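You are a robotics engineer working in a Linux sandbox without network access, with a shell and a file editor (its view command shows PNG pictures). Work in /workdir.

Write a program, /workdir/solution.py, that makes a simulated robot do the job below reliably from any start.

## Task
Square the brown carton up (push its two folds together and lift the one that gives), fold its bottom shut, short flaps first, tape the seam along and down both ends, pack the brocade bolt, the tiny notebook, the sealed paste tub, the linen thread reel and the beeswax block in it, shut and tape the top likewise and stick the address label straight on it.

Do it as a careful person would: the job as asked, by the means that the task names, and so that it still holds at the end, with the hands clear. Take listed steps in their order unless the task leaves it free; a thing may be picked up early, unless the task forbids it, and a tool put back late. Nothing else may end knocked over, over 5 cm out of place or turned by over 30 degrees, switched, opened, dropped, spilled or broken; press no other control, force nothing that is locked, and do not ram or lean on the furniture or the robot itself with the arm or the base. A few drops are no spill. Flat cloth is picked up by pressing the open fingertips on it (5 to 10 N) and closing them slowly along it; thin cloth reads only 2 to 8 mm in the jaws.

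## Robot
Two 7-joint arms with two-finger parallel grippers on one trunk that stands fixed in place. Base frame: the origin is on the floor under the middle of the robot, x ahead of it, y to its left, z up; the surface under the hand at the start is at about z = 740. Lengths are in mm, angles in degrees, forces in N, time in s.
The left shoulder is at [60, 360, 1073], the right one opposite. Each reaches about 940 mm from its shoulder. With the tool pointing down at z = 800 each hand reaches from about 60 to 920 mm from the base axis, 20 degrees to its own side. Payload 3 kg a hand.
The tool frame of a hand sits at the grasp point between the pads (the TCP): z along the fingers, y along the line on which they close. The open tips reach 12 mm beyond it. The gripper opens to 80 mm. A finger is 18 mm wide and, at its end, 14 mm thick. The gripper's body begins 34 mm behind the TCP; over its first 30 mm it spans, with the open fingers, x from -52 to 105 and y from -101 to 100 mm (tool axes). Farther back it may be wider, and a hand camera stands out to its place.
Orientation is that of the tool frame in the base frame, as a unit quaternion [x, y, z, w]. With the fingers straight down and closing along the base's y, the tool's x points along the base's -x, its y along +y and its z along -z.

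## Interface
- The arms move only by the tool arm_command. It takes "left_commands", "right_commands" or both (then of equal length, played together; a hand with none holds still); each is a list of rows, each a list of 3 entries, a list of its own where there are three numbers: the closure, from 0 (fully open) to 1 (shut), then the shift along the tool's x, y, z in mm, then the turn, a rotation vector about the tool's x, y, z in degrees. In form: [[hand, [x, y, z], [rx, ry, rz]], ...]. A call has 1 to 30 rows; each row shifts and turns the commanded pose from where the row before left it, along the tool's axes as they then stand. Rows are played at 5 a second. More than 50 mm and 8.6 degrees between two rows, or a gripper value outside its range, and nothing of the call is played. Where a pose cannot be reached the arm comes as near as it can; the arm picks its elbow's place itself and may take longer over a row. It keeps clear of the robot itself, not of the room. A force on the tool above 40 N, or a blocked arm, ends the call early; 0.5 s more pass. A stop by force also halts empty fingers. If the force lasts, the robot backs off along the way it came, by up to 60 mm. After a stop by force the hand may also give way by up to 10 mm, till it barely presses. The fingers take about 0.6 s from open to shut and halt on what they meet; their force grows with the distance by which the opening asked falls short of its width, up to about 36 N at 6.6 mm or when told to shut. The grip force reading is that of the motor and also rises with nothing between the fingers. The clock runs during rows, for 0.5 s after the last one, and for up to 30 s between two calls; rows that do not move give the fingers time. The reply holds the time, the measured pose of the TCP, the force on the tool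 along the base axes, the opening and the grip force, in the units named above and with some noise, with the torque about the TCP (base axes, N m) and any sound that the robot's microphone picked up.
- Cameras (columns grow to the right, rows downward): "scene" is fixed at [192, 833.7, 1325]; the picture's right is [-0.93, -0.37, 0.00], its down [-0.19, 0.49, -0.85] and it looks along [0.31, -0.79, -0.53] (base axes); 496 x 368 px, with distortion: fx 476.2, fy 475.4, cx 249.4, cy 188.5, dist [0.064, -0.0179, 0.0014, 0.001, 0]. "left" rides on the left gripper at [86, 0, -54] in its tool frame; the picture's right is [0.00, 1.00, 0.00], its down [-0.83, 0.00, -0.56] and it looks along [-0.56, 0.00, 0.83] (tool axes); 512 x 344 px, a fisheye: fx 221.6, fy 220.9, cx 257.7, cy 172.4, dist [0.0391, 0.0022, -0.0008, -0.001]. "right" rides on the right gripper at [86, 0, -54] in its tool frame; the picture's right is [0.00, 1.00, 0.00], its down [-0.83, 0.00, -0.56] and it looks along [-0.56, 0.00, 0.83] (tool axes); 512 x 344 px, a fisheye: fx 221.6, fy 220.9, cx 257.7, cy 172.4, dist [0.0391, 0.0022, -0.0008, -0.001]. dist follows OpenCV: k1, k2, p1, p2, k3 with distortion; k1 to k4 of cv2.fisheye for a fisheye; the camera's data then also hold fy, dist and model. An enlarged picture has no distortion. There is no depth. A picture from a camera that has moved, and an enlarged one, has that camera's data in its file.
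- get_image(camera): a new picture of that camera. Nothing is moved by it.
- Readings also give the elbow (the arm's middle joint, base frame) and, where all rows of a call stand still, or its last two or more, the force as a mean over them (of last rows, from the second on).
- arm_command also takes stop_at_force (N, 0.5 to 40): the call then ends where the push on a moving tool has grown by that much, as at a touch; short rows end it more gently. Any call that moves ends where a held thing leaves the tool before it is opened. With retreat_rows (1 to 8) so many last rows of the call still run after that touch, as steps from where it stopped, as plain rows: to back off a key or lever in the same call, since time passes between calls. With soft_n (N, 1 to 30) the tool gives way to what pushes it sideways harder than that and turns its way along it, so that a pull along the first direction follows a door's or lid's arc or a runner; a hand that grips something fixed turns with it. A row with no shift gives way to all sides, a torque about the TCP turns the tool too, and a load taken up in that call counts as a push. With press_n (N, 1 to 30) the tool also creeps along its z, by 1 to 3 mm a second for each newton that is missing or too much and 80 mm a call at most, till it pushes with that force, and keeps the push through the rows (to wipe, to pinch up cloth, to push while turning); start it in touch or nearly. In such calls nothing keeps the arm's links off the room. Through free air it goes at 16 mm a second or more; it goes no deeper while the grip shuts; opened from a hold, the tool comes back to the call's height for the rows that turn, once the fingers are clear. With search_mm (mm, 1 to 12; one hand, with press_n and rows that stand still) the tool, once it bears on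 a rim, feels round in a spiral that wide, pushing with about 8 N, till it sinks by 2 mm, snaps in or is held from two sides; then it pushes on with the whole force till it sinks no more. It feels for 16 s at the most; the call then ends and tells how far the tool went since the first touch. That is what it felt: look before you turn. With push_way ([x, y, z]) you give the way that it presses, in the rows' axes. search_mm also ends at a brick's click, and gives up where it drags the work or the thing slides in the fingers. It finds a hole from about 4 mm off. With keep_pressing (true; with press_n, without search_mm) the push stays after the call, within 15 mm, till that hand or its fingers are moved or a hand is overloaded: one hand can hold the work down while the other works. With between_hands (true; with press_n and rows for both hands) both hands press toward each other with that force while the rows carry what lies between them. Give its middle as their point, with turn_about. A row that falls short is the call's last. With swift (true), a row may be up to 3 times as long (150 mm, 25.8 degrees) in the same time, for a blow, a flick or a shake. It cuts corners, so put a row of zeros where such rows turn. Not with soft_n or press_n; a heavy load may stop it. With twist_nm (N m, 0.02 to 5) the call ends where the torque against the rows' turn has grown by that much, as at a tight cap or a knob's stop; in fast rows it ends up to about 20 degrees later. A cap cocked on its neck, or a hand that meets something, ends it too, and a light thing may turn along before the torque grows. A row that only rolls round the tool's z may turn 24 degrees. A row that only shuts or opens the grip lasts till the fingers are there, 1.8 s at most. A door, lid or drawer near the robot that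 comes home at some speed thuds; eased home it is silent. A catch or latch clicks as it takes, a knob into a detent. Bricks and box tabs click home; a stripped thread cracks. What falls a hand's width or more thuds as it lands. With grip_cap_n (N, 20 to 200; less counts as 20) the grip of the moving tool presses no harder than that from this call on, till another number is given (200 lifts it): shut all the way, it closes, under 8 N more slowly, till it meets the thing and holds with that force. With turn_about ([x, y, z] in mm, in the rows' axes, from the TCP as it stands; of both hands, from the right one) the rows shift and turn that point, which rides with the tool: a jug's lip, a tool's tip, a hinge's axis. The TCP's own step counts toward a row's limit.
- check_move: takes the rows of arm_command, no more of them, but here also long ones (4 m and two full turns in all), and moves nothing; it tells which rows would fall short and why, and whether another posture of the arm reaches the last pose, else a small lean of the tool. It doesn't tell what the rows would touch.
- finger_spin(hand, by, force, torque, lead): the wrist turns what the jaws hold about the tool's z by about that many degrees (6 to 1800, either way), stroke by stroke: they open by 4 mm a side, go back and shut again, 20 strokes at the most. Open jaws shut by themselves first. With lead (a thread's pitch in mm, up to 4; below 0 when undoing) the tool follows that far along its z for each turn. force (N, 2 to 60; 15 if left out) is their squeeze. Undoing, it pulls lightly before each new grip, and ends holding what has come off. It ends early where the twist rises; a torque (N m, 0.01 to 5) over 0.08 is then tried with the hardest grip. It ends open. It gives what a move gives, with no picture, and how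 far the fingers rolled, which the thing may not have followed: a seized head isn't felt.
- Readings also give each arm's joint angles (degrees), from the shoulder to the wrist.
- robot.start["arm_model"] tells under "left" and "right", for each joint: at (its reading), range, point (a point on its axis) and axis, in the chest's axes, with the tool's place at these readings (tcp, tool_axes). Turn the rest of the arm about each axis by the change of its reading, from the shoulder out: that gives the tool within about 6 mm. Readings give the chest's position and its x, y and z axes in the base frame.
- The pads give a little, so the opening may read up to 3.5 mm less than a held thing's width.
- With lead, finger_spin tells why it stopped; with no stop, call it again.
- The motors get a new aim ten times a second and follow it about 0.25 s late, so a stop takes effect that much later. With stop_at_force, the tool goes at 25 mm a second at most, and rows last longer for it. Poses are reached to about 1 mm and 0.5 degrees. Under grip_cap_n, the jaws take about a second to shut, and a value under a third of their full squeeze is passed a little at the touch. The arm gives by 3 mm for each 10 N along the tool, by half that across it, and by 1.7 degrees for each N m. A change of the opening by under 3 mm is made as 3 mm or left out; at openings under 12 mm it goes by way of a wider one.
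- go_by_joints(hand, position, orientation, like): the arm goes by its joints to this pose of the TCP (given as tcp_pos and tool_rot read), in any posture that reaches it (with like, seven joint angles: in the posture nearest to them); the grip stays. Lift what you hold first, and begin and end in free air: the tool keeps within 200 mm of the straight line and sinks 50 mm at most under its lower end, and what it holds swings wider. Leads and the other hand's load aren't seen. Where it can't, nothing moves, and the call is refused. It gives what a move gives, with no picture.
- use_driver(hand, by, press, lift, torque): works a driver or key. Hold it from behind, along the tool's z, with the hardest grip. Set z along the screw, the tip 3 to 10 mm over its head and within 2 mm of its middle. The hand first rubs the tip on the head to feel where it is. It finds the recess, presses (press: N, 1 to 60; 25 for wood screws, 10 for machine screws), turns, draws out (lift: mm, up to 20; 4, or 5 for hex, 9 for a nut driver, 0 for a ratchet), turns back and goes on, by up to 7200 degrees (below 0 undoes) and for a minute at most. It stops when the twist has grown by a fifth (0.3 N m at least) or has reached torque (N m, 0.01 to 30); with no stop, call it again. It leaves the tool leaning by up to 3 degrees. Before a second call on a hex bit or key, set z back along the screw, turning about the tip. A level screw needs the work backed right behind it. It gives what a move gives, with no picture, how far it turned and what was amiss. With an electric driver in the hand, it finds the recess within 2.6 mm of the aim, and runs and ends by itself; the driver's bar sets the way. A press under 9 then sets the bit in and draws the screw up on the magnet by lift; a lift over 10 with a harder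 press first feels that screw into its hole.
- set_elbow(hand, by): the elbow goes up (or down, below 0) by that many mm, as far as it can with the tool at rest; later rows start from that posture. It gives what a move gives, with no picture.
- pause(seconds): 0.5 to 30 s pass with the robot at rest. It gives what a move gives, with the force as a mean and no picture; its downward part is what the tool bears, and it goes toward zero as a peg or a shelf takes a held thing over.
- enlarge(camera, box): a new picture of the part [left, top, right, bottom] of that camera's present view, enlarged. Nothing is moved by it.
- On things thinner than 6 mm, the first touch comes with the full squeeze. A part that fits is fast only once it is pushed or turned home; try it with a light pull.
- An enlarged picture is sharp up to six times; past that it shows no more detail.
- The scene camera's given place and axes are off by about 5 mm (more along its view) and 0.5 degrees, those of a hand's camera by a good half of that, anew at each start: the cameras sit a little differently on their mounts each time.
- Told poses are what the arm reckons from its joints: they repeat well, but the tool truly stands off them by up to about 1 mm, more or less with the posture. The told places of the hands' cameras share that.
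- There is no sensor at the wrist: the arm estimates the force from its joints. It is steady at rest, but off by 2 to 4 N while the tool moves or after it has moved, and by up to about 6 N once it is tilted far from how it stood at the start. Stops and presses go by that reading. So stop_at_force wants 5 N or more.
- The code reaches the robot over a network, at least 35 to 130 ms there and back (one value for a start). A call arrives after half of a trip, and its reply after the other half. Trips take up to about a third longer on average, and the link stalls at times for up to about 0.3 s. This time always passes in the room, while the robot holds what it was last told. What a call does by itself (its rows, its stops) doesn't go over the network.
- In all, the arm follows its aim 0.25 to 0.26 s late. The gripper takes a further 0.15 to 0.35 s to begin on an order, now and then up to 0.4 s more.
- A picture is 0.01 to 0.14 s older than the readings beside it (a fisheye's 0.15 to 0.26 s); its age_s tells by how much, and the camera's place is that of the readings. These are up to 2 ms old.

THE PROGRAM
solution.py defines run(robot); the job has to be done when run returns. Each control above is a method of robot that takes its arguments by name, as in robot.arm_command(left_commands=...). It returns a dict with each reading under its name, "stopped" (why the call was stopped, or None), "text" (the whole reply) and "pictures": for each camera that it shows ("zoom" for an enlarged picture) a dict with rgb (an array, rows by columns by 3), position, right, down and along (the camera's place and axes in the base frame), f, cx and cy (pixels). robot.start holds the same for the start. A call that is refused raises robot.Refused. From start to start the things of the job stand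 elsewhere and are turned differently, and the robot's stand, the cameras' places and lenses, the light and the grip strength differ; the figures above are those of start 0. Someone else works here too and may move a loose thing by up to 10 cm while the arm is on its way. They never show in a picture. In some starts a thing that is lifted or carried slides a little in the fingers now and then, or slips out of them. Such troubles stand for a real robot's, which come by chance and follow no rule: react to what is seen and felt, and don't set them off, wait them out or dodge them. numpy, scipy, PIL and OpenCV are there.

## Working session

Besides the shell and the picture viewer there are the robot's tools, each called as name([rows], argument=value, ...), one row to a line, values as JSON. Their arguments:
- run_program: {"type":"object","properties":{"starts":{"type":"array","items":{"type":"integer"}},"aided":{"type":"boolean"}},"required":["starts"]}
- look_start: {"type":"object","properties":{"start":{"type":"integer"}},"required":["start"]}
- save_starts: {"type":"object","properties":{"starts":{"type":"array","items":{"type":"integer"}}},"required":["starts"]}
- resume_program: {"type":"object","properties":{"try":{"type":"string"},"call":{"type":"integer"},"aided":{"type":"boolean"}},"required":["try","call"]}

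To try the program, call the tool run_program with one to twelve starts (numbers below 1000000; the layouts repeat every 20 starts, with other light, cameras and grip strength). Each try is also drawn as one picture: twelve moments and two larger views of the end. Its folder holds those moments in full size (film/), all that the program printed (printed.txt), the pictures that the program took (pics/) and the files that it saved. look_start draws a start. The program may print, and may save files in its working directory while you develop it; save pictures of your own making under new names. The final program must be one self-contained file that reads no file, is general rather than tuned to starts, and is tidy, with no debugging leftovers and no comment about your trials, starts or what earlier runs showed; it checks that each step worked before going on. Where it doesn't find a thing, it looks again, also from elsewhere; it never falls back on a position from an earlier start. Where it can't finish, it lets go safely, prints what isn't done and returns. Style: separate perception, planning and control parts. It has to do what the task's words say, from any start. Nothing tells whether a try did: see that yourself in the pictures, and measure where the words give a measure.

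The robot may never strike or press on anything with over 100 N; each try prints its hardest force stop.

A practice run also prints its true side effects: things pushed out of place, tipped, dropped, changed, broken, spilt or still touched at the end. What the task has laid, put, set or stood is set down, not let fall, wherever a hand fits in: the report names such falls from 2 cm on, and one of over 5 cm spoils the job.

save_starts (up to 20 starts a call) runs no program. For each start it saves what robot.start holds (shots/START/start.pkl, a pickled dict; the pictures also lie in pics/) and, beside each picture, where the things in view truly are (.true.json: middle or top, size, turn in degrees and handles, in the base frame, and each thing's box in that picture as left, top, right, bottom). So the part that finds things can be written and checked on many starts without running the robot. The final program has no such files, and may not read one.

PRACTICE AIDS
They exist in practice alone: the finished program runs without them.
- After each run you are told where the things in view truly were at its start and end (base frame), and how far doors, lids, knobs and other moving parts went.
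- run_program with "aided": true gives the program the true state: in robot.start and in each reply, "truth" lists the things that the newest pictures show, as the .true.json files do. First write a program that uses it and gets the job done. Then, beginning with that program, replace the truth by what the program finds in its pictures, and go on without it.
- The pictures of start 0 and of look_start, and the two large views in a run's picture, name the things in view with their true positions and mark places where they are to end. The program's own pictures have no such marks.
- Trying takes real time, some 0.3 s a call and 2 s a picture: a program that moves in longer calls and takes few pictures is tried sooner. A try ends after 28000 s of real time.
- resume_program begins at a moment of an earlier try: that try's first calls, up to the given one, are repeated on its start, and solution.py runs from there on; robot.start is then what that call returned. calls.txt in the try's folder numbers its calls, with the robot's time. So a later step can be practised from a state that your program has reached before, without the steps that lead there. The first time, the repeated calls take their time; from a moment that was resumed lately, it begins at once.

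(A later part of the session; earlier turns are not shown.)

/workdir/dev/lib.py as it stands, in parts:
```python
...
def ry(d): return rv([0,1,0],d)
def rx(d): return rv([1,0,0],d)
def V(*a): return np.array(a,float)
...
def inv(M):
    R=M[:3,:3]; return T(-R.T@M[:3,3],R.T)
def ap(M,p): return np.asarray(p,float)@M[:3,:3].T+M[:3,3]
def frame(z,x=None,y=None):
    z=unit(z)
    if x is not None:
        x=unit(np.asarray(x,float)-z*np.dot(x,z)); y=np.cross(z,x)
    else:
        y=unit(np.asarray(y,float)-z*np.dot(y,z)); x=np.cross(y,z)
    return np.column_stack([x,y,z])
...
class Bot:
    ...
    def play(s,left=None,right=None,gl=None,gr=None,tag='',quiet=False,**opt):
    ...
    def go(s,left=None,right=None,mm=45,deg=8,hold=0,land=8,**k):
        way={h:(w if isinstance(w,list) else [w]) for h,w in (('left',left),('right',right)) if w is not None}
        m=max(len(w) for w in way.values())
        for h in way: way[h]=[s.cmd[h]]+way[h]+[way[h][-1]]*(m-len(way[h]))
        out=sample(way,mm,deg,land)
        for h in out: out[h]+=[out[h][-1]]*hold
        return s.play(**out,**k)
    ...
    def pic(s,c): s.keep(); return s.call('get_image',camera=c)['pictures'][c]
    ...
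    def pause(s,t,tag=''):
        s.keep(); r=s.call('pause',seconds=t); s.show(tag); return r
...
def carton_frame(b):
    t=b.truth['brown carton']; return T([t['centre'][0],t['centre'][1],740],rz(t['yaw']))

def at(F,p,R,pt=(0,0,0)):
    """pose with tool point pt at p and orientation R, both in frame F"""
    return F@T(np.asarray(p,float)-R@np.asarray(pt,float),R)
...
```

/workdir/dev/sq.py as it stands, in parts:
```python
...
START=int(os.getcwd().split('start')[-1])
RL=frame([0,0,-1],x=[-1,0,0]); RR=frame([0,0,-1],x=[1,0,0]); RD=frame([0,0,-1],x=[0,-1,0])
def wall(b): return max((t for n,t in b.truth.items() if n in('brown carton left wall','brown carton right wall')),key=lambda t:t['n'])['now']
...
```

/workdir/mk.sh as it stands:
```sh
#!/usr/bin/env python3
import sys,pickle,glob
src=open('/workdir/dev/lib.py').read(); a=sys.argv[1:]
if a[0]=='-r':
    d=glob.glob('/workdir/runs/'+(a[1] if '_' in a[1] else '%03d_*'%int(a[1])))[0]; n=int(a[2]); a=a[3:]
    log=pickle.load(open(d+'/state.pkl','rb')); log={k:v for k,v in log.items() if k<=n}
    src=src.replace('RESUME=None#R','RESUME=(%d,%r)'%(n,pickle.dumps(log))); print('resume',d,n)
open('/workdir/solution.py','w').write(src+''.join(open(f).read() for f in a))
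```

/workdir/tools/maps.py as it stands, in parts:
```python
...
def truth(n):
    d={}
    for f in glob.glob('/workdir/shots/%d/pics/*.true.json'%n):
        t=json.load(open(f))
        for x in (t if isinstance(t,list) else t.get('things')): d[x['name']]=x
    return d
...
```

run_program(starts=[8,48,68], aided=true)

```text
start 8: the program ran to its end; ended at 40 s after 16 calls; force stops 0; side effects: none; picture: runs/020_start8/film.png
truly, at the start (base frame, mm): brown carton middle [559.0, 103.0, 742.0], turned -85.0 degrees; brocade bolt middle [663.0, 420.0, 758.0], turned -89.0 degrees; brown carton inside top [514.0, 99.0, 818.0], turned -85.0 degrees; tiny notebook middle [707.0, 324.0, 755.0], turned -95.0 degrees; sealed paste tub middle [602.0, 326.0, 765.0], turned -91.0 degrees; linen thread reel middle [496.0, 323.0, 765.0], turned -91.0 degrees; beeswax block middle [523.0, 418.0, 756.0], turned -83.0 degrees; address label middle [614.0, -414.0, 821.0], turned -95.0 degrees; brown carton back bottom flap middle [482.0, -54.0, 751.0], turned to 0.0 degrees (shut 90.0, open 0.0); brown carton right bottom flap middle [489.0, -89.0, 744.0], turned to -0.0 degrees (shut 90.0, open 0.0); brown carton back wall middle [571.0, -47.0, 751.0], turned to 178.0 degrees (shut 90.0, open 0.0); goods board middle [597.0, 376.0, 743.0], turned -91.0 degrees; brown carton front bottom flap middle [470.0, 96.0, 742.0], turned to 0.0 degrees (shut 90.0, open 0.0); brown carton back top flap middle [659.0, -40.0, 751.0], turned to 0.0 degrees (shut 90.0, open 0.0); brown carton left bottom flap middle [471.0, 131.0, 748.0], turned to 0.0 degrees (shut 90.0, open 0.0); brown carton left wall middle [556.0, 138.0, 748.0], turned to 2.0 degrees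 (shut 90.0, open 0.0)
truly, at the end (base frame, mm): brown carton middle [561.0, 154.0, 745.0], turned -87.0 degrees; brocade bolt middle [663.0, 420.0, 758.0], turned -89.0 degrees; brown carton inside top [516.0, 150.0, 821.0], turned -87.0 degrees; tiny notebook middle [707.0, 325.0, 755.0], turned -95.0 degrees; sealed paste tub middle [602.0, 326.0, 765.0], turned -91.0 degrees; linen thread reel middle [496.0, 323.0, 765.0], turned -91.0 degrees; beeswax block middle [523.0, 418.0, 756.0], turned -83.0 degrees; address label middle [614.0, -414.0, 821.0], turned -95.0 degrees; brown carton left wall middle [558.0, 208.0, 800.0], turned to 42.3 degrees (shut 90.0, open 0.0); brown carton back wall middle [566.0, 40.0, 846.0], turned to 137.7 degrees (shut 90.0, open 0.0); brown carton left bottom flap middle [473.0, 204.0, 800.0], turned to 0.5 degrees (shut 90.0, open 0.0); brown carton right wall middle [569.0, -14.0, 791.0], turned to 42.3 degrees (shut 90.0, open 0.0); brown carton back bottom flap middle [478.0, 36.0, 846.0], turned to 0.0 degrees (shut 90.0, open 0.0); brown carton left top flap middle [643.0, 212.0, 800.0], turned to 0.0 degrees (shut 90.0, open 0.0); brown carton right bottom flap middle [484.0, -18.0, 791.0], turned to -0.0 degrees (shut 90.0, open 0.0); brown carton right top flap middle [654.0, -10.0, 791.0], turned to -0.0 degrees (shut 90.0, open 0.0)
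truly, parts that move: brown carton back bottom flap turns from 90 (shut) to 0 (open) degrees: 0 at the start, 0 to 0 on the way, 0 at the end; brown carton right bottom flap turns from 90 (shut) to 0 (open) degrees: -0 at the start, -0 to -0 on the way, -0 at the end; brown carton back wall turns from 90 (shut) to 0 (open) degrees: 178 at the start, 47.9 to 178 on the way, 137.7 at the end; brown carton front bottom flap turns from 90 (shut) to 0 (open) degrees: 0 at the start, 0 to 0.2 on the way, 0.2 at the end; brown carton back top flap turns from 90 (shut) to 0 (open) degrees: 0 at the start, 0 to 0 on the way, 0 at the end; brown carton left bottom flap turns from 90 (shut) to 0 (open) degrees: 0 at the start, 0 to 0.5 on the way, 0.5 at the end; brown carton left wall turns from 90 (shut) to 0 (open) degrees: 2 at the start, 2 to 132.1 on the way, 42.3 at the end; brown carton left top flap turns from 90 (shut) to 0 (open) degrees: 0 at the start, 0 to 0 on the way, 0 at the end
      bb=0 bt=0 fb=0? ft=0? lb=0? lt=0? lw=132? rb=-0 rt=-0 rw=71 [563.0, 31.0, 742.0] -85.0 0
#14  t=38 |L e(-1 2 -1) F(3 5 0) o44 |R e(-0 -2 -1) F(0 -6 1) o44
#15  t=40 |L e(-0 0 -1) F(2 1 -2) o44 |R e(-0 -0 -1) F(-0 1 -1) o44
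      bb=0 bt=0 fb=0? ft=0? lb=0 lt=0 lw=42 rb=-0 rt=-0? rw=42 [561.0, 154.0, 745.0] -87.0 2
real 95 s, began at 4280

start 48: the program ran to its end; ended at 34 s after 13 calls; force stops 0; side effects: none; picture: runs/020_start48/film.png
truly, at the start (base frame, mm): brown carton middle [559.0, 103.0, 742.0], turned -85.0 degrees; brocade bolt middle [663.0, 420.0, 758.0], turned -89.0 degrees; brown carton inside top [514.0, 99.0, 818.0], turned -85.0 degrees; tiny notebook middle [707.0, 324.0, 755.0], turned -95.0 degrees; sealed paste tub middle [602.0, 326.0, 765.0], turned -91.0 degrees; linen thread reel middle [496.0, 323.0, 765.0], turned -91.0 degrees; beeswax block middle [523.0, 418.0, 756.0], turned -83.0 degrees; address label middle [614.0, -414.0, 821.0], turned -95.0 degrees; red tape gun middle [637.0, -262.0, 775.0], turned -5.0 degrees; brown carton right top flap middle [658.0, -75.0, 744.0], turned to -0.0 degrees (shut 90.0, open 0.0); brown carton back top flap middle [659.0, -40.0, 751.0], turned to 0.0 degrees (shut 90.0, open 0.0); brown carton right wall middle [573.0, -82.0, 744.0], turned to 2.0 degrees (shut 90.0, open 0.0); brown carton back wall middle [571.0, -47.0, 751.0], turned to 178.0 degrees (shut 90.0, open 0.0); brown carton right bottom flap middle [489.0, -89.0, 744.0], turned to -0.0 degrees (shut 90.0, open 0.0); brown carton back bottom flap middle [482.0, -54.0, 751.0], turned to 0.0 degrees (shut 90.0, open 0.0); carton leaflet middle [896.0, 116.0, 873.0], turned -92.0 degrees
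truly, at the end (base frame, mm): brown carton middle [554.0, 128.0, 742.0], turned -85.0 degrees; brocade bolt middle [663.0, 420.0, 758.0], turned -89.0 degrees; brown carton inside top [509.0, 124.0, 818.0], turned -85.0 degrees; tiny notebook middle [707.0, 324.0, 755.0], turned -95.0 degrees; sealed paste tub middle [602.0, 326.0, 765.0], turned -91.0 degrees; linen thread reel middle [496.0, 323.0, 765.0], turned -91.0 degrees; beeswax block middle [523.0, 418.0, 756.0], turned -83.0 degrees; address label middle [614.0, -414.0, 821.0], turned -95.0 degrees; brown carton right wall middle [569.0, -46.0, 782.0], turned to 32.5 degrees (shut 90.0, open 0.0); brown carton back wall middle [565.0, 2.0, 826.0], turned to 147.5 degrees (shut 90.0, open 0.0); red tape gun middle [637.0, -262.0, 775.0], turned -5.0 degrees; brown carton right top flap middle [654.0, -38.0, 782.0], turned to -0.0 degrees (shut 90.0, open 0.0); brown carton right bottom flap middle [485.0, -53.0, 782.0], turned to -0.0 degrees (shut 90.0, open 0.0); brown carton back top flap middle [653.0, 10.0, 826.0], turned to 0.0 degrees (shut 90.0, open 0.0); brown carton back bottom flap middle [477.0, -6.0, 826.0], turned to 0.0 degrees (shut 90.0, open 0.0); goods board middle [597.0, 376.0, 743.0], turned -91.0 degrees
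truly, parts that move: brown carton right top flap turns from 90 (shut) to 0 (open) degrees: -0 at the start, -0 to -0 on the way, -0 at the end; brown carton back top flap turns from 90 (shut) to 0 (open) degrees: 0 at the start, 0 to 0 on the way, 0 at the end; brown carton right wall turns from 90 (shut) to 0 (open) degrees: 2 at the start, 2 to 83.8 on the way, 32.5 at the end; brown carton back wall turns from 90 (shut) to 0 (open) degrees: 178 at the start, 96.2 to 178 on the way, 147.5 at the end; brown carton right bottom flap turns from 90 (shut) to 0 (open) degrees: -0 at the start, -0 to -0 on the way, -0 at the end; brown carton back bottom flap turns from 90 (shut) to 0 (open) degrees: 0 at the start, 0 to 0 on the way, 0 at the end; brown carton left wall turns from 90 (shut) to 0 (open) degrees: 2 at the start, 2 to 83.8 on the way, 32.5 at the end; brown carton left top flap turns from 90 (shut) to 0 (open) degrees: 0 at the start, 0 to 0 on the way, 0 at the end
#11  t=30 |L e(0 -0 -0) F(-2 -1 -1) o0 |R e(-1 -1 -0) F(-0 0 1) o80
      bb=0 bt=0 ft=0? lb=0? lt=0? lw=32? rb=-0 rt=-0 rw=32 [554.0, 128.0, 742.0] -85.0 0
real 67 s, began at 4280

start 68: the program ran to its end; ended at 61 s after 17 calls; force stops 0; side effects: kit carton right is still touched; kit carton left is still touched; picture: runs/020_start68/film.png
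truly, at the start (base frame, mm): brown carton middle [559.0, 102.0, 742.0], turned -85.0 degrees; brocade bolt middle [663.0, 420.0, 758.0], turned -89.0 degrees; brown carton inside top [514.0, 99.0, 818.0], turned -85.0 degrees; tiny notebook middle [707.0, 324.0, 755.0], turned -95.0 degrees; sealed paste tub middle [602.0, 326.0, 765.0], turned -91.0 degrees; linen thread reel middle [497.0, 323.0, 765.0], turned -91.0 degrees; beeswax block middle [523.0, 417.0, 756.0], turned -83.0 degrees; address label middle [614.0, -414.0, 821.0], turned -95.0 degrees; goods board middle [598.0, 376.0, 743.0], turned -91.0 degrees; brown carton back wall middle [571.0, -47.0, 751.0], turned to 178.0 degrees (shut 90.0, open 0.0); brown carton right wall middle [573.0, -82.0, 744.0], turned to 2.0 degrees (shut 90.0, open 0.0); brown carton back bottom flap middle [482.0, -54.0, 751.0], turned to 0.0 degrees (shut 90.0, open 0.0); brown carton right bottom flap middle [489.0, -89.0, 744.0], turned to -0.0 degrees (shut 90.0, open 0.0); brown carton back top flap middle [659.0, -40.0, 751.0], turned to 0.0 degrees (shut 90.0, open 0.0); brown carton right top flap middle [658.0, -75.0, 744.0], turned to -0.0 degrees (shut 90.0, open 0.0); red tape gun middle [637.0, -263.0, 775.0], turned -5.0 degrees
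truly, at the end (base frame, mm): brown carton middle [558.0, 32.0, 742.0], turned -84.0 degrees; brocade bolt middle [663.0, 420.0, 758.0], turned -89.0 degrees; brown carton inside top [514.0, 28.0, 819.0], turned -84.0 degrees; tiny notebook middle [707.0, 324.0, 755.0], turned -95.0 degrees; sealed paste tub middle [602.0, 326.0, 765.0], turned -91.0 degrees; linen thread reel middle [497.0, 323.0, 765.0], turned -91.0 degrees; beeswax block middle [523.0, 417.0, 756.0], turned -83.0 degrees; address label middle [614.0, -414.0, 821.0], turned -95.0 degrees; brown carton left wall middle [548.0, 141.0, 819.0], turned to 88.3 degrees (shut 90.0, open 0.0); brown carton right wall middle [569.0, -81.0, 819.0], turned to 88.3 degrees (shut 90.0, open 0.0); brown carton right bottom flap middle [485.0, -90.0, 819.0], turned to 0.0 degrees (shut 90.0, open 0.0); brown carton left bottom flap middle [463.0, 133.0, 819.0], turned to 0.0 degrees (shut 90.0, open 0.0); brown carton left top flap middle [632.0, 149.0, 819.0], turned to 0.0 degrees (shut 90.0, open 0.0); brown carton right top flap middle [654.0, -73.0, 819.0], turned to 0.0 degrees (shut 90.0, open 0.0); brown carton back wall middle [559.0, 28.0, 896.0], turned to 91.7 degrees (shut 90.0, open 0.0); brown carton back bottom flap middle [470.0, 19.0, 896.0], turned to 0.0 degrees (shut 90.0, open 0.0)
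truly, parts that move: brown carton back wall turns from 90 (shut) to 0 (open) degrees: 178 at the start, 48.3 to 178 on the way, 91.7 at the end; brown carton right wall turns from 90 (shut) to 0 (open) degrees: 2 at the start, 2 to 131.7 on the way, 88.3 at the end; brown carton back bottom flap turns from 90 (shut) to 0 (open) degrees: 0 at the start, 0 to 0 on the way, 0 at the end; brown carton right bottom flap turns from 90 (shut) to 0 (open) degrees: -0 at the start, -0 to -0 on the way, 0 at the end; brown carton back top flap turns from 90 (shut) to 0 (open) degrees: 0 at the start, 0 to 0 on the way, 0 at the end; brown carton right top flap turns from 90 (shut) to 0 (open) degrees: -0 at the start, -0 to -0 on the way, 0 at the end; brown carton left wall turns from 90 (shut) to 0 (open) degrees: 2 at the start, 2 to 131.7 on the way, 88.3 at the end; brown carton left bottom flap turns from 90 (shut) to 0 (open) degrees: 0 at the start, 0 to 0 on the way, 0 at the end
#11  t=47 |L e(-0 1 -1) F(-0 -1 -1) o0 |R e(-1 1 1) F(2 0 3) o80
      bb=0 bt=0 fb=0? ft=0? lb=0? lt=0? lw=132? rb=0 rt=0 rw=82 [562.0, 29.0, 742.0] -85.0 0
#15  t=59 |L e(0 6 -1) F(-1 10 0) o44 |R e(1 -6 -1) F(3 -13 0) o44
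#16  t=60 |L e(0 5 -1) F(-0 9 1) o44 |R e(1 -6 -0) F(0 -11 -1) o44
      bb=0 bt=0? fb=0? ft=0? lb=0 lt=0 lw=88 rb=0 rt=0 rw=88 [558.0, 32.0, 742.0] -84.0 0
real 155 s, began at 4279
```

```bash
cd /workdir
cat runs/020_start68/calls.txt | tr '\n' ';'
cat > dev/e14.py <<'E'
def main(b):
    F0=carton_frame(b)
    def hand(side,d,z,tilt,w=0):
        return at(F0,[side*(113-d),w,z],ry(tilt*side)@(RR if side>0 else RL),[-9,0,12] if tilt<80 else [0,0,12])
    def both(ks): return dict(left=[hand(-1,*k) for k in ks],right=[hand(1,*k) for k in ks])
    def st(): b.pic('scene'); print('   z',b.truth['brown carton']['centre'],b.truth['brown carton']['tilt'])
    b.go(**both([(-45,230,55),(-35,120,55)]),gl=1,gr=1,hold=1,quiet=True)
    for tilt in (55,):
        b.go(**both([(-2,120,tilt)]),mm=10,hold=2)
        b.go(**both([(8,120,tilt)]),mm=10,hold=3)
        b.go(**both([(8,105,tilt)]),mm=5,hold=3,tag='down')
        b.go(**both([(8,135,tilt)]),mm=5,hold=3,tag='up'); st()
        b.pause(2); st()
        b.go(**both([(8,110,tilt)]),mm=5,hold=3,tag='down'); st()
        b.go(**both([(-20,120,tilt)]),mm=10,hold=3,tag='free')
E
./mk.sh -r 020_start68 13 dev/sq.py dev/e14.py
```

```text
1 0.1 s get_image;2 4.6 s arm_command;3 8.8 s arm_command;4 10.4 s arm_command;5 14.3 s arm_command;6 18.7 s arm_command;7 20.5 s arm_command;8 21.5 s arm_command;9 24.0 s arm_command;10 26.6 s arm_command;11 47.1 s pause;12 51.3 s arm_command;13 51.4 s get_image;14 56.9 s arm_command;15 58.9 s arm_command;16 60.5 s arm_command;17 60.5 s get_image;resume /workdir/runs/020_start68 13
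```

resume_program(try="020_start68", call=13, aided=true)

```text
start 68: the program ran to its end; ended at 71 s after 11 calls; force stops 0; side effects: none; picture: runs/021_start68/film.png
truly, at the start (base frame, mm): brown carton middle [559.0, 102.0, 742.0], turned -85.0 degrees; brocade bolt middle [663.0, 420.0, 758.0], turned -89.0 degrees; brown carton inside top [514.0, 99.0, 818.0], turned -85.0 degrees; tiny notebook middle [707.0, 324.0, 755.0], turned -95.0 degrees; sealed paste tub middle [602.0, 326.0, 765.0], turned -91.0 degrees; linen thread reel middle [497.0, 323.0, 765.0], turned -91.0 degrees; beeswax block middle [523.0, 417.0, 756.0], turned -83.0 degrees; address label middle [614.0, -414.0, 821.0], turned -95.0 degrees; goods board middle [598.0, 376.0, 743.0], turned -91.0 degrees; brown carton back wall middle [571.0, -47.0, 751.0], turned to 178.0 degrees (shut 90.0, open 0.0); brown carton right wall middle [573.0, -82.0, 744.0], turned to 2.0 degrees (shut 90.0, open 0.0); brown carton back bottom flap middle [482.0, -54.0, 751.0], turned to 0.0 degrees (shut 90.0, open 0.0); brown carton right bottom flap middle [489.0, -89.0, 744.0], turned to -0.0 degrees (shut 90.0, open 0.0); brown carton back top flap middle [659.0, -40.0, 751.0], turned to 0.0 degrees (shut 90.0, open 0.0); brown carton right top flap middle [658.0, -75.0, 744.0], turned to -0.0 degrees (shut 90.0, open 0.0); red tape gun middle [637.0, -263.0, 775.0], turned -5.0 degrees
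truly, at the end (base frame, mm): brown carton middle [558.0, 76.0, 742.0], turned -85.0 degrees; brocade bolt middle [663.0, 420.0, 758.0], turned -89.0 degrees; brown carton inside top [513.0, 72.0, 818.0], turned -85.0 degrees; tiny notebook middle [707.0, 324.0, 755.0], turned -95.0 degrees; sealed paste tub middle [602.0, 326.0, 765.0], turned -91.0 degrees; linen thread reel middle [497.0, 323.0, 765.0], turned -91.0 degrees; beeswax block middle [523.0, 417.0, 756.0], turned -83.0 degrees; address label middle [614.0, -414.0, 821.0], turned -95.0 degrees; brown carton left wall middle [550.0, 158.0, 813.0], turned to 66.8 degrees (shut 90.0, open 0.0); brown carton right wall middle [570.0, -65.0, 812.0], turned to 66.8 degrees (shut 90.0, open 0.0); brown carton left top flap middle [635.0, 165.0, 813.0], turned to 0.0 degrees (shut 90.0, open 0.0); brown carton left bottom flap middle [466.0, 150.0, 813.0], turned to 0.0 degrees (shut 90.0, open 0.0); brown carton right top flap middle [655.0, -57.0, 812.0], turned to -0.0 degrees (shut 90.0, open 0.0); brown carton right bottom flap middle [486.0, -73.0, 812.0], turned to -0.0 degrees (shut 90.0, open 0.0); brown carton back wall middle [563.0, 17.0, 883.0], turned to 113.2 degrees (shut 90.0, open 0.0); brown carton back top flap middle [651.0, 25.0, 883.0], turned to 0.0 degrees (shut 90.0, open 0.0)
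truly, parts that move: brown carton back wall turns from 90 (shut) to 0 (open) degrees: 178 at the start, 48.3 to 178 on the way, 113.2 at the end; brown carton right wall turns from 90 (shut) to 0 (open) degrees: 2 at the start, 2 to 131.7 on the way, 66.8 at the end; brown carton back bottom flap turns from 90 (shut) to 0 (open) degrees: 0 at the start, 0 to 0 on the way, 0 at the end; brown carton right bottom flap turns from 90 (shut) to 0 (open) degrees: -0 at the start, -0 to -0 on the way, -0 at the end; brown carton back top flap turns from 90 (shut) to 0 (open) degrees: 0 at the start, 0 to 0 on the way, 0 at the end; brown carton right top flap turns from 90 (shut) to 0 (open) degrees: -0 at the start, -0 to -0 on the way, -0 at the end; brown carton left wall turns from 90 (shut) to 0 (open) degrees: 2 at the start, 2 to 131.7 on the way, 66.8 at the end; brown carton left bottom flap turns from 90 (shut) to 0 (open) degrees: 0 at the start, 0 to 0 on the way, 0 at the end
#15  t=58 |L e(-0 0 -1) F(0 -1 0) o0 |R e(1 -0 -0) F(2 -1 1) o0
#16  t=60 |L e(-1 1 -1) F(0 1 1) o0 |R e(-0 -0 -0) F(3 -3 0) o0
#17 down t=61 |L e(-1 1 -1) F(0 -0 3) o0 |R e(0 -1 -1) F(2 -0 0) o0
#18 up t=64 |L e(-1 0 -1) F(0 1 1) o0 |R e(0 -1 -1) F(2 -0 -1) o0
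   z [559.0, 61.0, 763.0] 11
#20  t=67 |L e(-1 0 -1) F(0 1 1) o0 |R e(0 -1 -1) F(2 -0 -1) o0
   z [559.0, 61.0, 763.0] 11
#22 down t=69 |L e(0 3 -1) F(-1 3 3) o0 |R e(1 -2 -0) F(3 -5 2) o0
   z [559.0, 60.0, 758.0] 9
#24 free t=71 |L e(-0 0 -1) F(-0 -2 0) o0 |R e(1 -0 -0) F(2 2 2) o0
real 45 s, began at 4626
```

```bash
cd /workdir; cat > dev/e14.py <<'E'
def main(b):
    F0=carton_frame(b)
    def hand(side,d,z,tilt=55,w=0):
        return at(F0,[side*(113-d),w-8,z],rx(45)@ry(tilt*side)@(RR if side>0 else RL),[-9,0,12])
    def both(ks): return dict(left=[hand(-1,*k) for k in ks],right=[hand(1,*k) for k in ks])
    def st(): b.pic('scene'); print('   z',b.truth['brown carton']['centre'],b.truth['brown carton']['tilt'],wall(b))
    b.go(**both([(-45,230),(-35,113)]),gl=.45,gr=.45,hold=1,quiet=True)
    b.go(**both([(5,113)]),mm=10,hold=3); st()
    b.go(**both([(5,98)]),mm=5,hold=3,tag='down'); st()
    b.go(**both([(5,123)]),mm=5,hold=3,tag='up'); st()
    b.pause(2); st()
    b.go(**both([(5,113)]),mm=5,hold=3,tag='down'); st()
    b.go(**both([(12,113)]),mm=5,hold=3,tag='harder'); st()
    b.go(**both([(12,143)]),mm=20,hold=3,tag='up'); st()
    b.go(**both([(12,113)]),mm=20,hold=3,tag='down'); st()
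E
./mk.sh -r 020_start68 13 dev/sq.py dev/e14.py
```

```text
resume /workdir/runs/020_start68 13
```

resume_program(try="020_start68", call=13, aided=true)

```text
start 68: the program ran to its end; ended at 73 s after 17 calls; force stops 0; side effects: kit carton right is still touched; kit carton left is still touched; picture: runs/022_start68/film.png
truly, at the start (base frame, mm): brown carton middle [559.0, 102.0, 742.0], turned -85.0 degrees; brocade bolt middle [663.0, 420.0, 758.0], turned -89.0 degrees; brown carton inside top [514.0, 99.0, 818.0], turned -85.0 degrees; tiny notebook middle [707.0, 324.0, 755.0], turned -95.0 degrees; sealed paste tub middle [602.0, 326.0, 765.0], turned -91.0 degrees; linen thread reel middle [497.0, 323.0, 765.0], turned -91.0 degrees; beeswax block middle [523.0, 417.0, 756.0], turned -83.0 degrees; address label middle [614.0, -414.0, 821.0], turned -95.0 degrees; goods board middle [598.0, 376.0, 743.0], turned -91.0 degrees; brown carton back wall middle [571.0, -47.0, 751.0], turned to 178.0 degrees (shut 90.0, open 0.0); brown carton right wall middle [573.0, -82.0, 744.0], turned to 2.0 degrees (shut 90.0, open 0.0); brown carton back bottom flap middle [482.0, -54.0, 751.0], turned to 0.0 degrees (shut 90.0, open 0.0); brown carton right bottom flap middle [489.0, -89.0, 744.0], turned to -0.0 degrees (shut 90.0, open 0.0); brown carton back top flap middle [659.0, -40.0, 751.0], turned to 0.0 degrees (shut 90.0, open 0.0); brown carton right top flap middle [658.0, -75.0, 744.0], turned to -0.0 degrees (shut 90.0, open 0.0); red tape gun middle [637.0, -263.0, 775.0], turned -5.0 degrees
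truly, at the end (base frame, mm): brown carton middle [555.0, 43.0, 779.0], turned -74.0 degrees; brocade bolt middle [663.0, 420.0, 758.0], turned -89.0 degrees; brown carton inside top [505.0, 57.0, 852.0], turned -74.0 degrees; tiny notebook middle [707.0, 324.0, 755.0], turned -95.0 degrees; sealed paste tub middle [602.0, 326.0, 765.0], turned -91.0 degrees; linen thread reel middle [497.0, 323.0, 765.0], turned -91.0 degrees; beeswax block middle [523.0, 417.0, 756.0], turned -83.0 degrees; address label middle [614.0, -414.0, 821.0], turned -95.0 degrees; brown carton left wall middle [530.0, 130.0, 817.0], turned to 57.8 degrees (shut 90.0, open 0.0); brown carton right wall middle [588.0, -72.0, 892.0], turned to 57.8 degrees (shut 90.0, open 0.0); brown carton right bottom flap middle [506.0, -95.0, 892.0], turned to 0.0 degrees (shut 90.0, open 0.0); brown carton left top flap middle [612.0, 153.0, 817.0], turned to 0.0 degrees (shut 90.0, open 0.0); brown carton left bottom flap middle [448.0, 107.0, 817.0], turned to 0.0 degrees (shut 90.0, open 0.0); brown carton right top flap middle [669.0, -49.0, 892.0], turned to 0.0 degrees (shut 90.0, open 0.0); brown carton back wall middle [563.0, 15.0, 930.0], turned to 122.2 degrees (shut 90.0, open 0.0); brown carton back bottom flap middle [477.0, -10.0, 930.0], turned to 0.0 degrees (shut 90.0, open 0.0)
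truly, parts that move: brown carton back wall turns from 90 (shut) to 0 (open) degrees: 178 at the start, 91.8 to 178 on the way, 122.2 at the end; brown carton right wall turns from 90 (shut) to 0 (open) degrees: 2 at the start, 2 to 88.2 on the way, 57.8 at the end; brown carton back bottom flap turns from 90 (shut) to 0 (open) degrees: 0 at the start, 0 to 0 on the way, 0 at the end; brown carton right bottom flap turns from 90 (shut) to 0 (open) degrees: -0 at the start, -0 to -0 on the way, 0 at the end; brown carton back top flap turns from 90 (shut) to 0 (open) degrees: 0 at the start, 0 to 0 on the way, 0 at the end; brown carton right top flap turns from 90 (shut) to 0 (open) degrees: -0 at the start, -0 to -0 on the way, 0 at the end; brown carton left wall turns from 90 (shut) to 0 (open) degrees: 82.3 at the start, 57.8 to 88.2 on the way, 57.8 at the end; brown carton left bottom flap turns from 90 (shut) to 0 (open) degrees: 0 at the start, 0 to 0 on the way, 0 at the end
#15  t=59 |L e(-1 6 -1) F(-0 10 0) o44 |R e(1 -6 -1) F(3 -12 -0) o44
   z [562.0, 32.0, 742.0] 0 88.2
#17 down t=61 |L e(-1 6 -1) F(0 9 1) o44 |R e(1 -6 -1) F(2 -10 1) o44
   z [562.0, 31.0, 742.0] 0 88.2
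#19 up t=64 |L e(-0 5 -1) F(-0 10 -0) o44 |R e(1 -6 -1) F(3 -10 -1) o44
   z [562.0, 31.0, 742.0] 0 88.2
#21  t=66 |L e(-0 5 -1) F(-0 10 -0) o44 |R e(1 -6 -1) F(3 -10 -1) o44
   z [562.0, 31.0, 742.0] 0 88.2
#23 down t=68 |L e(-1 5 -1) F(-1 10 1) o44 |R e(1 -6 -1) F(3 -10 3) o44
   z [562.0, 31.0, 743.0] 0 88.2
#25 harder t=70 |L e(0 1 -1) F(2 2 2) o44 |R e(1 -1 -0) F(2 -2 1) o44
   z [556.0, 44.0, 779.0] 20 58.0
#27 up t=72 |L e(0 1 -0) F(1 1 -0) o44 |R e(0 -0 -0) F(2 -1 -0) o44
   z [552.0, 45.0, 781.0] 21 59.3
#29 down t=73 |L e(0 1 -0) F(1 1 2) o44 |R e(0 -0 -0) F(2 -3 2) o44
   z [555.0, 43.0, 779.0] 20 57.8
real 51 s, began at 4719
```

```bash
cd /workdir
cat > dev/e15.py <<'E'
def main(b):
    b.pic('scene'); b.strict=False
    cases={8:[('flat closed',np.eye(3),1,[0,0,12]),('y10 closed',ry(-10),1,[-9,0,12]),('y35 closed',ry(-35),1,[-9,0,12]),('y55 closed',ry(-55),1,[-9,0,12])],
           28:[('flat open',np.eye(3),.5,[0,0,12]),('y10 open',ry(-10),.5,[-9,0,12]),('y35 open',ry(-35),.5,[-9,0,12]),('x15 closed',rx(15),1,[0,13.5,12])]}[START]
    for name,R,g,pt in cases:
        C=carton_frame(b); R0=frame([0,0,-1],x=[1,0,0])@R
        if (R0@V(*pt))[2]>(R0@(V(*pt)*V(-1,-1,1)))[2]: pt=V(*pt)*V(-1,-1,1)
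        def P(w,z): return at(C,[110,w,z],R0,pt)
        b.go(right=[P(0,60),P(0,16)],gr=g,hold=1,quiet=True)
        b.go(right=P(0,4),mm=5,hold=3,tag=name)
        b.go(right=P(15,4),mm=5,hold=3,tag='slid'); b.pic('scene'); print('    moved',ap(inv(C),b.truth['brown carton']['centre']))
        b.go(right=[P(0,4),P(0,60)],mm=20,quiet=True); b.pic('scene')
E
./mk.sh dev/sq.py dev/e15.py
```

```text
(no output)
```

run_program(starts=[8,28], aided=true)

```text
start 8: the program ran to its end; ended at 32 s after 25 calls; force stops 4, the hardest at 63 N; side effects: kit carton back is still touched; picture: runs/023_start8/film.png
truly, at the start (base frame, mm): brown carton middle [559.0, 103.0, 742.0], turned -85.0 degrees; brocade bolt middle [663.0, 420.0, 758.0], turned -89.0 degrees; brown carton inside top [514.0, 99.0, 818.0], turned -85.0 degrees; tiny notebook middle [707.0, 324.0, 755.0], turned -95.0 degrees; sealed paste tub middle [602.0, 326.0, 765.0], turned -91.0 degrees; linen thread reel middle [496.0, 323.0, 765.0], turned -91.0 degrees; beeswax block middle [523.0, 418.0, 756.0], turned -83.0 degrees; address label middle [614.0, -414.0, 821.0], turned -95.0 degrees; brown carton back bottom flap middle [482.0, -54.0, 751.0], turned to 0.0 degrees (shut 90.0, open 0.0); brown carton right bottom flap middle [489.0, -89.0, 744.0], turned to -0.0 degrees (shut 90.0, open 0.0); brown carton back wall middle [571.0, -47.0, 751.0], turned to 178.0 degrees (shut 90.0, open 0.0); goods board middle [597.0, 376.0, 743.0], turned -91.0 degrees; brown carton front bottom flap middle [470.0, 96.0, 742.0], turned to 0.0 degrees (shut 90.0, open 0.0); brown carton back top flap middle [659.0, -40.0, 751.0], turned to 0.0 degrees (shut 90.0, open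 0.0); brown carton left bottom flap middle [471.0, 131.0, 748.0], turned to 0.0 degrees (shut 90.0, open 0.0); brown carton left wall middle [556.0, 138.0, 748.0], turned to 2.0 degrees (shut 90.0, open 0.0)
truly, at the end (base frame, mm): brown carton middle [582.0, 94.0, 746.0], turned -88.0 degrees; brocade bolt middle [663.0, 420.0, 758.0], turned -89.0 degrees; brown carton inside top [538.0, 89.0, 822.0], turned -88.0 degrees; tiny notebook middle [707.0, 324.0, 755.0], turned -95.0 degrees; sealed paste tub middle [602.0, 326.0, 765.0], turned -91.0 degrees; linen thread reel middle [496.0, 323.0, 765.0], turned -91.0 degrees; beeswax block middle [523.0, 418.0, 756.0], turned -83.0 degrees; address label middle [614.0, -414.0, 821.0], turned -95.0 degrees; brown carton back wall middle [588.0, -56.0, 749.0], turned to 178.0 degrees (shut 90.0, open 0.0); brown carton right wall middle [589.0, -91.0, 742.0], turned to 2.0 degrees (shut 90.0, open 0.0); brown carton back bottom flap middle [499.0, -60.0, 749.0], turned to 0.0 degrees (shut 90.0, open 0.0); brown carton back top flap middle [677.0, -53.0, 749.0], turned to 0.0 degrees (shut 90.0, open 0.0); brown carton right bottom flap middle [505.0, -95.0, 742.0], turned to 0.0 degrees (shut 90.0, open 0.0); brown carton front bottom flap middle [494.0, 90.0, 746.0], turned to -0.0 degrees (shut 90.0, open 0.0); brown carton left wall middle [581.0, 128.0, 753.0], turned to 2.0 degrees (shut 90.0, open 0.0); brown carton front top flap middle [671.0, 97.0, 746.0], turned to -0.0 degrees (shut 90.0, open 0.0)
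truly, parts that move: brown carton back bottom flap turns from 90 (shut) to 0 (open) degrees: 0 at the start, 0 to 0 on the way, 0 at the end; brown carton right bottom flap turns from 90 (shut) to 0 (open) degrees: -0 at the start, -0 to -0 on the way, 0 at the end; brown carton back wall turns from 90 (shut) to 0 (open) degrees: 178 at the start, 178 to 178 on the way, 178 at the end; brown carton front bottom flap turns from 90 (shut) to 0 (open) degrees: 0 at the start, 0 to 0 on the way, -0 at the end; brown carton back top flap turns from 90 (shut) to 0 (open) degrees: 0 at the start, 0 to 0 on the way, 0 at the end; brown carton left bottom flap turns from 90 (shut) to 0 (open) degrees: 0 at the start, 0 to 0.1 on the way, 0.1 at the end; brown carton left wall turns from 90 (shut) to 0 (open) degrees: 2 at the start, 2 to 2 on the way, 2 at the end; brown carton front top flap turns from 90 (shut) to 0 (open) degrees: 0 at the start, 0 to 0 on the way, -0 at the end
#3 flat closed t=6 |L e(-0 0 0) F(-0 0 1) o80 |R e(1 0 9) F(-6 -4 17) o0
#4 slid t=8 |L e(-0 0 0) F(-1 0 1) o80 |R e(0 3 8) F(-8 0 17) o0
    moved [-2.7 15.3  2. ]
#9 y10 closed t=14 |L e(-0 0 0) F(-0 -0 1) o80 |R e(1 0 8) F(-5 -2 19) o0
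#10 slid t=16 |L e(-0 0 0) F(-1 -0 1) o80 |R e(-0 2 8) F(-7 0 18) o0
    moved [-1.8 14.2  2. ]
#15 y35 closed t=22 |L e(-0 0 0) F(0 -0 0) o80 |R e(0 0 8) F(-6 -2 21) o0
#16 slid t=24 |L e(-0 0 0) F(0 0 0) o80 |R e(-0 0 8) F(-7 1 18) o0
    moved [-1.  14.1  2. ]
#20  t=27 |L e(-0 0 0) F(1 0 -0) o80 |R e(0 1 28) F(1 0 2) o0 STOP:stopped in row 8 (right hand): the force on the tool passed its limit at 40 N (the readings are from after the stop); the commanded pose is now the measured one
#21 y55 closed t=29 |L e(1 -3 -0) F(2 -2 1) o80 |R e(1 2 29) F(-0 -2 6) o0 STOP:stopped in row 7 (right hand): the force on the tool passed its limit at 45 N (the readings are from after the stop); the commanded pose is now the measured one
#22 slid t=31 |L e(-1 0 -0) F(1 1 1) o80 |R e(-6 2 27) F(-0 -2 2) o0 STOP:stopped in row 6 (right hand): the force on the tool passed its limit at 49 N (the readings are from after the stop); the commanded pose is now the measured one
    moved [ 7.9 12.5  6. ]
#24  t=32 |L e(1 -3 0) F(1 -2 0) o80 |R e(9 1 -30) F(-1 1 5) o0 STOP:stopped in row 3 (right hand): the force on the tool passed its limit at 63 N (the readings are from after the stop); the commanded pose is now the measured one
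real 60 s, began at 4859

start 28: the program ran to its end; ended at 33 s after 25 calls; force stops 0; side effects: none; picture: runs/023_start28/film.png
truly, at the start (base frame, mm): brown carton middle [559.0, 103.0, 742.0], turned -85.0 degrees; brocade bolt middle [663.0, 420.0, 758.0], turned -89.0 degrees; brown carton inside top [514.0, 99.0, 818.0], turned -85.0 degrees; tiny notebook middle [707.0, 324.0, 755.0], turned -95.0 degrees; sealed paste tub middle [602.0, 326.0, 765.0], turned -91.0 degrees; linen thread reel middle [496.0, 323.0, 765.0], turned -91.0 degrees; beeswax block middle [523.0, 418.0, 756.0], turned -83.0 degrees; address label middle [614.0, -414.0, 821.0], turned -95.0 degrees; brown carton right top flap middle [658.0, -75.0, 744.0], turned to -0.0 degrees (shut 90.0, open 0.0); red tape gun middle [637.0, -262.0, 775.0], turned -5.0 degrees; brown carton back top flap middle [659.0, -40.0, 751.0], turned to 0.0 degrees (shut 90.0, open 0.0); brown carton right wall middle [573.0, -82.0, 744.0], turned to 2.0 degrees (shut 90.0, open 0.0); brown carton back wall middle [571.0, -47.0, 751.0], turned to 178.0 degrees (shut 90.0, open 0.0); brown carton right bottom flap middle [489.0, -89.0, 744.0], turned to -0.0 degrees (shut 90.0, open 0.0); brown carton back bottom flap middle [482.0, -54.0, 751.0], turned to 0.0 degrees (shut 90.0, open 0.0); goods board middle [597.0, 376.0, 743.0], turned -91.0 degrees
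truly, at the end (base frame, mm): brown carton middle [563.0, 104.0, 742.0], turned -86.0 degrees; brocade bolt middle [663.0, 420.0, 758.0], turned -89.0 degrees; brown carton inside top [518.0, 100.0, 818.0], turned -86.0 degrees; tiny notebook middle [707.0, 324.0, 755.0], turned -95.0 degrees; sealed paste tub middle [602.0, 326.0, 765.0], turned -91.0 degrees; linen thread reel middle [496.0, 323.0, 765.0], turned -91.0 degrees; beeswax block middle [523.0, 418.0, 756.0], turned -83.0 degrees; address label middle [614.0, -414.0, 821.0], turned -95.0 degrees; brown carton back wall middle [574.0, -46.0, 751.0], turned to 178.0 degrees (shut 90.0, open 0.0); brown carton right wall middle [577.0, -81.0, 744.0], turned to 2.0 degrees (shut 90.0, open 0.0); brown carton back top flap middle [663.0, -39.0, 751.0], turned to 0.0 degrees (shut 90.0, open 0.0); brown carton back bottom flap middle [486.0, -53.0, 751.0], turned to 0.0 degrees (shut 90.0, open 0.0); brown carton right top flap middle [661.0, -75.0, 744.0], turned to -0.0 degrees (shut 90.0, open 0.0); brown carton right bottom flap middle [492.0, -87.0, 744.0], turned to -0.0 degrees (shut 90.0, open 0.0); brown carton front top flap middle [652.0, 110.0, 742.0], turned to 0.0 degrees (shut 90.0, open 0.0); brown carton left wall middle [560.0, 139.0, 748.0], turned to 2.0 degrees (shut 90.0, open 0.0)
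truly, parts that move: brown carton right top flap turns from 90 (shut) to 0 (open) degrees: -0 at the start, -0 to -0 on the way, -0 at the end; brown carton back top flap turns from 90 (shut) to 0 (open) degrees: 0 at the start, 0 to 0 on the way, 0 at the end; brown carton right wall turns from 90 (shut) to 0 (open) degrees: 2 at the start, 2 to 2 on the way, 2 at the end; brown carton back wall turns from 90 (shut) to 0 (open) degrees: 178 at the start, 178 to 178 on the way, 178 at the end; brown carton right bottom flap turns from 90 (shut) to 0 (open) degrees: -0 at the start, -0 to -0 on the way, -0 at the end; brown carton back bottom flap turns from 90 (shut) to 0 (open) degrees: 0 at the start, 0 to 0 on the way, 0 at the end; brown carton front top flap turns from 90 (shut) to 0 (open) degrees: 0 at the start, 0 to 0 on the way, 0 at the end; brown carton front bottom flap turns from 90 (shut) to 0 (open) degrees: 0 at the start, 0 to 0 on the way, 0 at the end
#3 flat open t=6 |L e(-0 0 0) F(-1 1 0) o80 |R e(1 1 9) F(-5 -4 20) o40
#4 slid t=8 |L e(-0 0 0) F(-1 1 0) o80 |R e(0 3 8) F(-7 -1 19) o40
    moved [-1.9 12.2  2. ]
#9 y10 open t=14 |L e(-0 0 0) F(-0 0 0) o80 |R e(1 1 9) F(-4 -4 20) o40
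#10 slid t=15 |L e(-0 0 0) F(-0 0 -0) o80 |R e(-0 2 8) F(-8 -2 20) o40
    moved [-1.8 14.2  2. ]
#15 y35 open t=21 |L e(-1 -0 1) F(0 1 -1) o80 |R e(1 1 9) F(-5 -3 23) o40
#16 slid t=23 |L e(-1 -0 1) F(0 0 -0) o80 |R e(-0 1 8) F(-7 -1 23) o40
    moved [-0.8 14.1  2. ]
#21 x15 closed t=30 |L e(-0 -0 0) F(-0 0 0) o80 |R e(1 1 7) F(-4 -4 16) o0
#22 slid t=32 |L e(-0 -0 0) F(-0 0 -0) o80 |R e(1 3 7) F(-3 0 13) o0
    moved [-2.9 15.2  2. ]
real 56 s, began at 4858
```

```bash
cd /workdir; cat > dev/e15.py <<'E'
def main(b):
    b.pic('scene'); b.strict=False
    cases={8:[('flat closed',0,1,150),('y35 closed',35,1,150),('y55 open',55,.45,150)]}[START]
    for name,t,g,u in cases:
        C=carton_frame(b); R0=frame([0,0,-1],x=[0,-1,0])@ry(t); pt=V(-9 if t else 0,0,12)
        def P(z): return at(C,[u,0,z],R0,pt)
        def L(d,z=1.5): return at(C,[-110+d,0,z+3],RL,[-9,0,9])
        b.go(left=[L(-15,60),L(-8,4),L(-3)],right=[P(60),P(16)],gr=g,gl=1,hold=1,quiet=True)
        b.go(right=P(4),mm=5,hold=3,tag=name)
        b.go(left=L(8),mm=5,hold=3,tag='push'); b.pic('scene'); print('    moved',ap(inv(C),b.truth['brown carton']['centre']))
        b.go(left=L(16),mm=5,hold=3,tag='push'); b.pause(2); b.pic('scene'); print('    moved',ap(inv(C),b.truth['brown carton']['centre']))
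        b.go(left=[L(-5),L(-5,60)],right=[P(4),P(60)],mm=20,quiet=True); b.pic('scene')
E
./mk.sh dev/sq.py dev/e15.py
```

```text
(no output)
```

run_program(starts=[8], aided=true)

```text
start 8: the program ran to its end; ended at 39 s after 28 calls; force stops 0; side effects: none; picture: runs/024_start8/film.png
truly, at the start (base frame, mm): brown carton middle [559.0, 103.0, 742.0], turned -85.0 degrees; brocade bolt middle [663.0, 420.0, 758.0], turned -89.0 degrees; brown carton inside top [514.0, 99.0, 818.0], turned -85.0 degrees; tiny notebook middle [707.0, 324.0, 755.0], turned -95.0 degrees; sealed paste tub middle [602.0, 326.0, 765.0], turned -91.0 degrees; linen thread reel middle [496.0, 323.0, 765.0], turned -91.0 degrees; beeswax block middle [523.0, 418.0, 756.0], turned -83.0 degrees; address label middle [614.0, -414.0, 821.0], turned -95.0 degrees; brown carton back bottom flap middle [482.0, -54.0, 751.0], turned to 0.0 degrees (shut 90.0, open 0.0); brown carton right bottom flap middle [489.0, -89.0, 744.0], turned to -0.0 degrees (shut 90.0, open 0.0); brown carton back wall middle [571.0, -47.0, 751.0], turned to 178.0 degrees (shut 90.0, open 0.0); goods board middle [597.0, 376.0, 743.0], turned -91.0 degrees; brown carton front bottom flap middle [470.0, 96.0, 742.0], turned to 0.0 degrees (shut 90.0, open 0.0); brown carton back top flap middle [659.0, -40.0, 751.0], turned to 0.0 degrees (shut 90.0, open 0.0); brown carton left bottom flap middle [471.0, 131.0, 748.0], turned to 0.0 degrees (shut 90.0, open 0.0); brown carton left wall middle [556.0, 138.0, 748.0], turned to 2.0 degrees (shut 90.0, open 0.0)
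truly, at the end (base frame, mm): brown carton middle [558.0, 89.0, 742.0], turned -83.0 degrees; brocade bolt middle [663.0, 420.0, 758.0], turned -89.0 degrees; brown carton inside top [514.0, 84.0, 819.0], turned -83.0 degrees; tiny notebook middle [707.0, 324.0, 755.0], turned -95.0 degrees; sealed paste tub middle [602.0, 326.0, 765.0], turned -91.0 degrees; linen thread reel middle [496.0, 323.0, 765.0], turned -91.0 degrees; beeswax block middle [523.0, 418.0, 756.0], turned -83.0 degrees; address label middle [614.0, -415.0, 821.0], turned -94.0 degrees; brown carton back wall middle [575.0, -60.0, 751.0], turned to 178.0 degrees (shut 90.0, open 0.0); brown carton back top flap middle [664.0, -49.0, 751.0], turned to 0.4 degrees (shut 90.0, open 0.0); brown carton back bottom flap middle [487.0, -70.0, 751.0], turned to -0.4 degrees (shut 90.0, open 0.0); brown carton left wall middle [554.0, 124.0, 748.0], turned to 2.0 degrees (shut 90.0, open 0.0); brown carton right bottom flap middle [495.0, -104.0, 744.0], turned to 0.0 degrees (shut 90.0, open 0.0); brown carton left top flap middle [638.0, 134.0, 748.0], turned to 0.0 degrees (shut 90.0, open 0.0); brown carton left bottom flap middle [469.0, 114.0, 748.0], turned to 0.0 degrees (shut 90.0, open 0.0); brown carton front top flap middle [646.0, 100.0, 742.0], turned to 0.0 degrees (shut 90.0, open 0.0)
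truly, parts that move: brown carton back bottom flap turns from 90 (shut) to 0 (open) degrees: 0 at the start, -0.4 to 0 on the way, -0.4 at the end; brown carton right bottom flap turns from 90 (shut) to 0 (open) degrees: -0 at the start, -0 to -0 on the way, 0 at the end; brown carton back wall turns from 90 (shut) to 0 (open) degrees: 178 at the start, 178 to 178 on the way, 178 at the end; brown carton front bottom flap turns from 90 (shut) to 0 (open) degrees: 0 at the start, 0 to 0 on the way, -0 at the end; brown carton back top flap turns from 90 (shut) to 0 (open) degrees: 0 at the start, 0 to 0.4 on the way, 0.4 at the end; brown carton left bottom flap turns from 90 (shut) to 0 (open) degrees: 0 at the start, 0 to 0 on the way, 0 at the end; brown carton left wall turns from 90 (shut) to 0 (open) degrees: 2 at the start, 2 to 2 on the way, 2 at the end; brown carton left top flap turns from 90 (shut) to 0 (open) degrees: 0 at the start, 0 to 0 on the way, 0 at the end
#3 flat closed t=6 |L e(-1 1 0) F(-0 0 1) o0 |R e(1 1 7) F(-5 -2 14) o0
#4 push t=8 |L e(-1 6 -1) F(-1 12 0) o0 |R e(3 -2 7) F(-2 -6 13) o0
    moved [2.1 0.8 6. ]
#6 push t=9 |L e(-0 9 -1) F(-2 19 0) o0 |R e(3 -4 8) F(-3 -11 16) o0
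#7  t=12 |L e(-0 8 -1) F(-2 18 0) o0 |R e(3 -4 7) F(-3 -11 16) o0
    moved [7.2 2.4 6. ]
#12 y35 closed t=18 |L e(-1 1 0) F(-0 -0 1) o0 |R e(1 -0 7) F(-6 -7 19) o0
#13 push t=20 |L e(-1 6 -0) F(-2 15 2) o0 |R e(2 -2 7) F(-2 -9 18) o0
    moved [2.1 0.8 6. ]
#15 push t=22 |L e(-0 8 -0) F(-2 20 2) o0 |R e(4 -5 7) F(2 -12 16) o0
#16  t=24 |L e(-0 8 -0) F(-2 19 2) o0 |R e(4 -5 7) F(2 -12 16) o0
    moved [7.2 2.4 6. ]
#21 y55 open t=31 |L e(-0 0 1) F(-0 1 1) o0 |R e(4 2 8) F(-2 -0 15) o44
#22 push t=33 |L e(-1 5 -0) F(-3 11 2) o0 |R e(5 1 8) F(1 -4 16) o44
    moved [ 3.  -0.3  5. ]
#24 push t=34 |L e(-0 8 -0) F(-2 18 1) o0 |R e(6 0 8) F(2 -5 15) o44
#25  t=37 |L e(-0 7 -0) F(-2 17 1) o0 |R e(6 0 8) F(1 -5 15) o44
    moved [8.2 1.2 5. ]
real 91 s, began at 5013
```

```bash
cd /workdir
cat > dev/e14.py <<'E'
def main(b):
    b.strict=False
    F0=carton_frame(b)
    def hand(side,d,z,tilt=55,roll=45):
        return at(F0,[side*(113-d),-8,z],rx(roll)@ry(tilt*side)@(RR if side>0 else RL),[-9,0,12])
    def both(ks): return dict(left=[hand(-1,*k) for k in ks],right=[hand(1,*k) for k in ks])
    def st(): b.pic('scene'); print('   z',b.truth['brown carton']['centre'],b.truth['brown carton']['tilt'],wall(b))
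    b.go(**both([(-45,230),(-35,113)]),gl=.45,gr=.45,hold=1,quiet=True)
    b.go(**both([(1,113)]),mm=10,hold=3,quiet=True)
    b.go(**both([(1,128)]),mm=5,hold=2,tag='light up'); st()
    b.go(**both([(1,113)]),mm=5,hold=1,quiet=True)
    b.play(**both([(1,113)]*5+[(1,z) for z in range(113,129,3)]),between_hands=True,press_n=8,tag='between'); st()
    b.go(**both([(-10,113),(-10,118,82)]),mm=10,hold=1,quiet=True)
    b.go(**both([(4,118,82)]),mm=10,hold=2,quiet=True)
    b.go(**both([(4,133,82)]),mm=5,hold=2,tag='82 up'); st()
    b.go(**both([(4,118,82),(-10,118,82),(-10,113,55,0)]),mm=10,hold=1,quiet=True)
    b.go(**both([(-10,113,55,30)]),mm=10,hold=1,quiet=True,gl=1,gr=1)
    b.go(**both([(2,113,55,30)]),mm=10,hold=2,quiet=True)
    b.go(**both([(2,128,55,30)]),mm=5,hold=2,tag='closed up'); st()
E
./mk.sh -r 020_start68 13 dev/sq.py dev/e14.py
```

```text
resume /workdir/runs/020_start68 13
```

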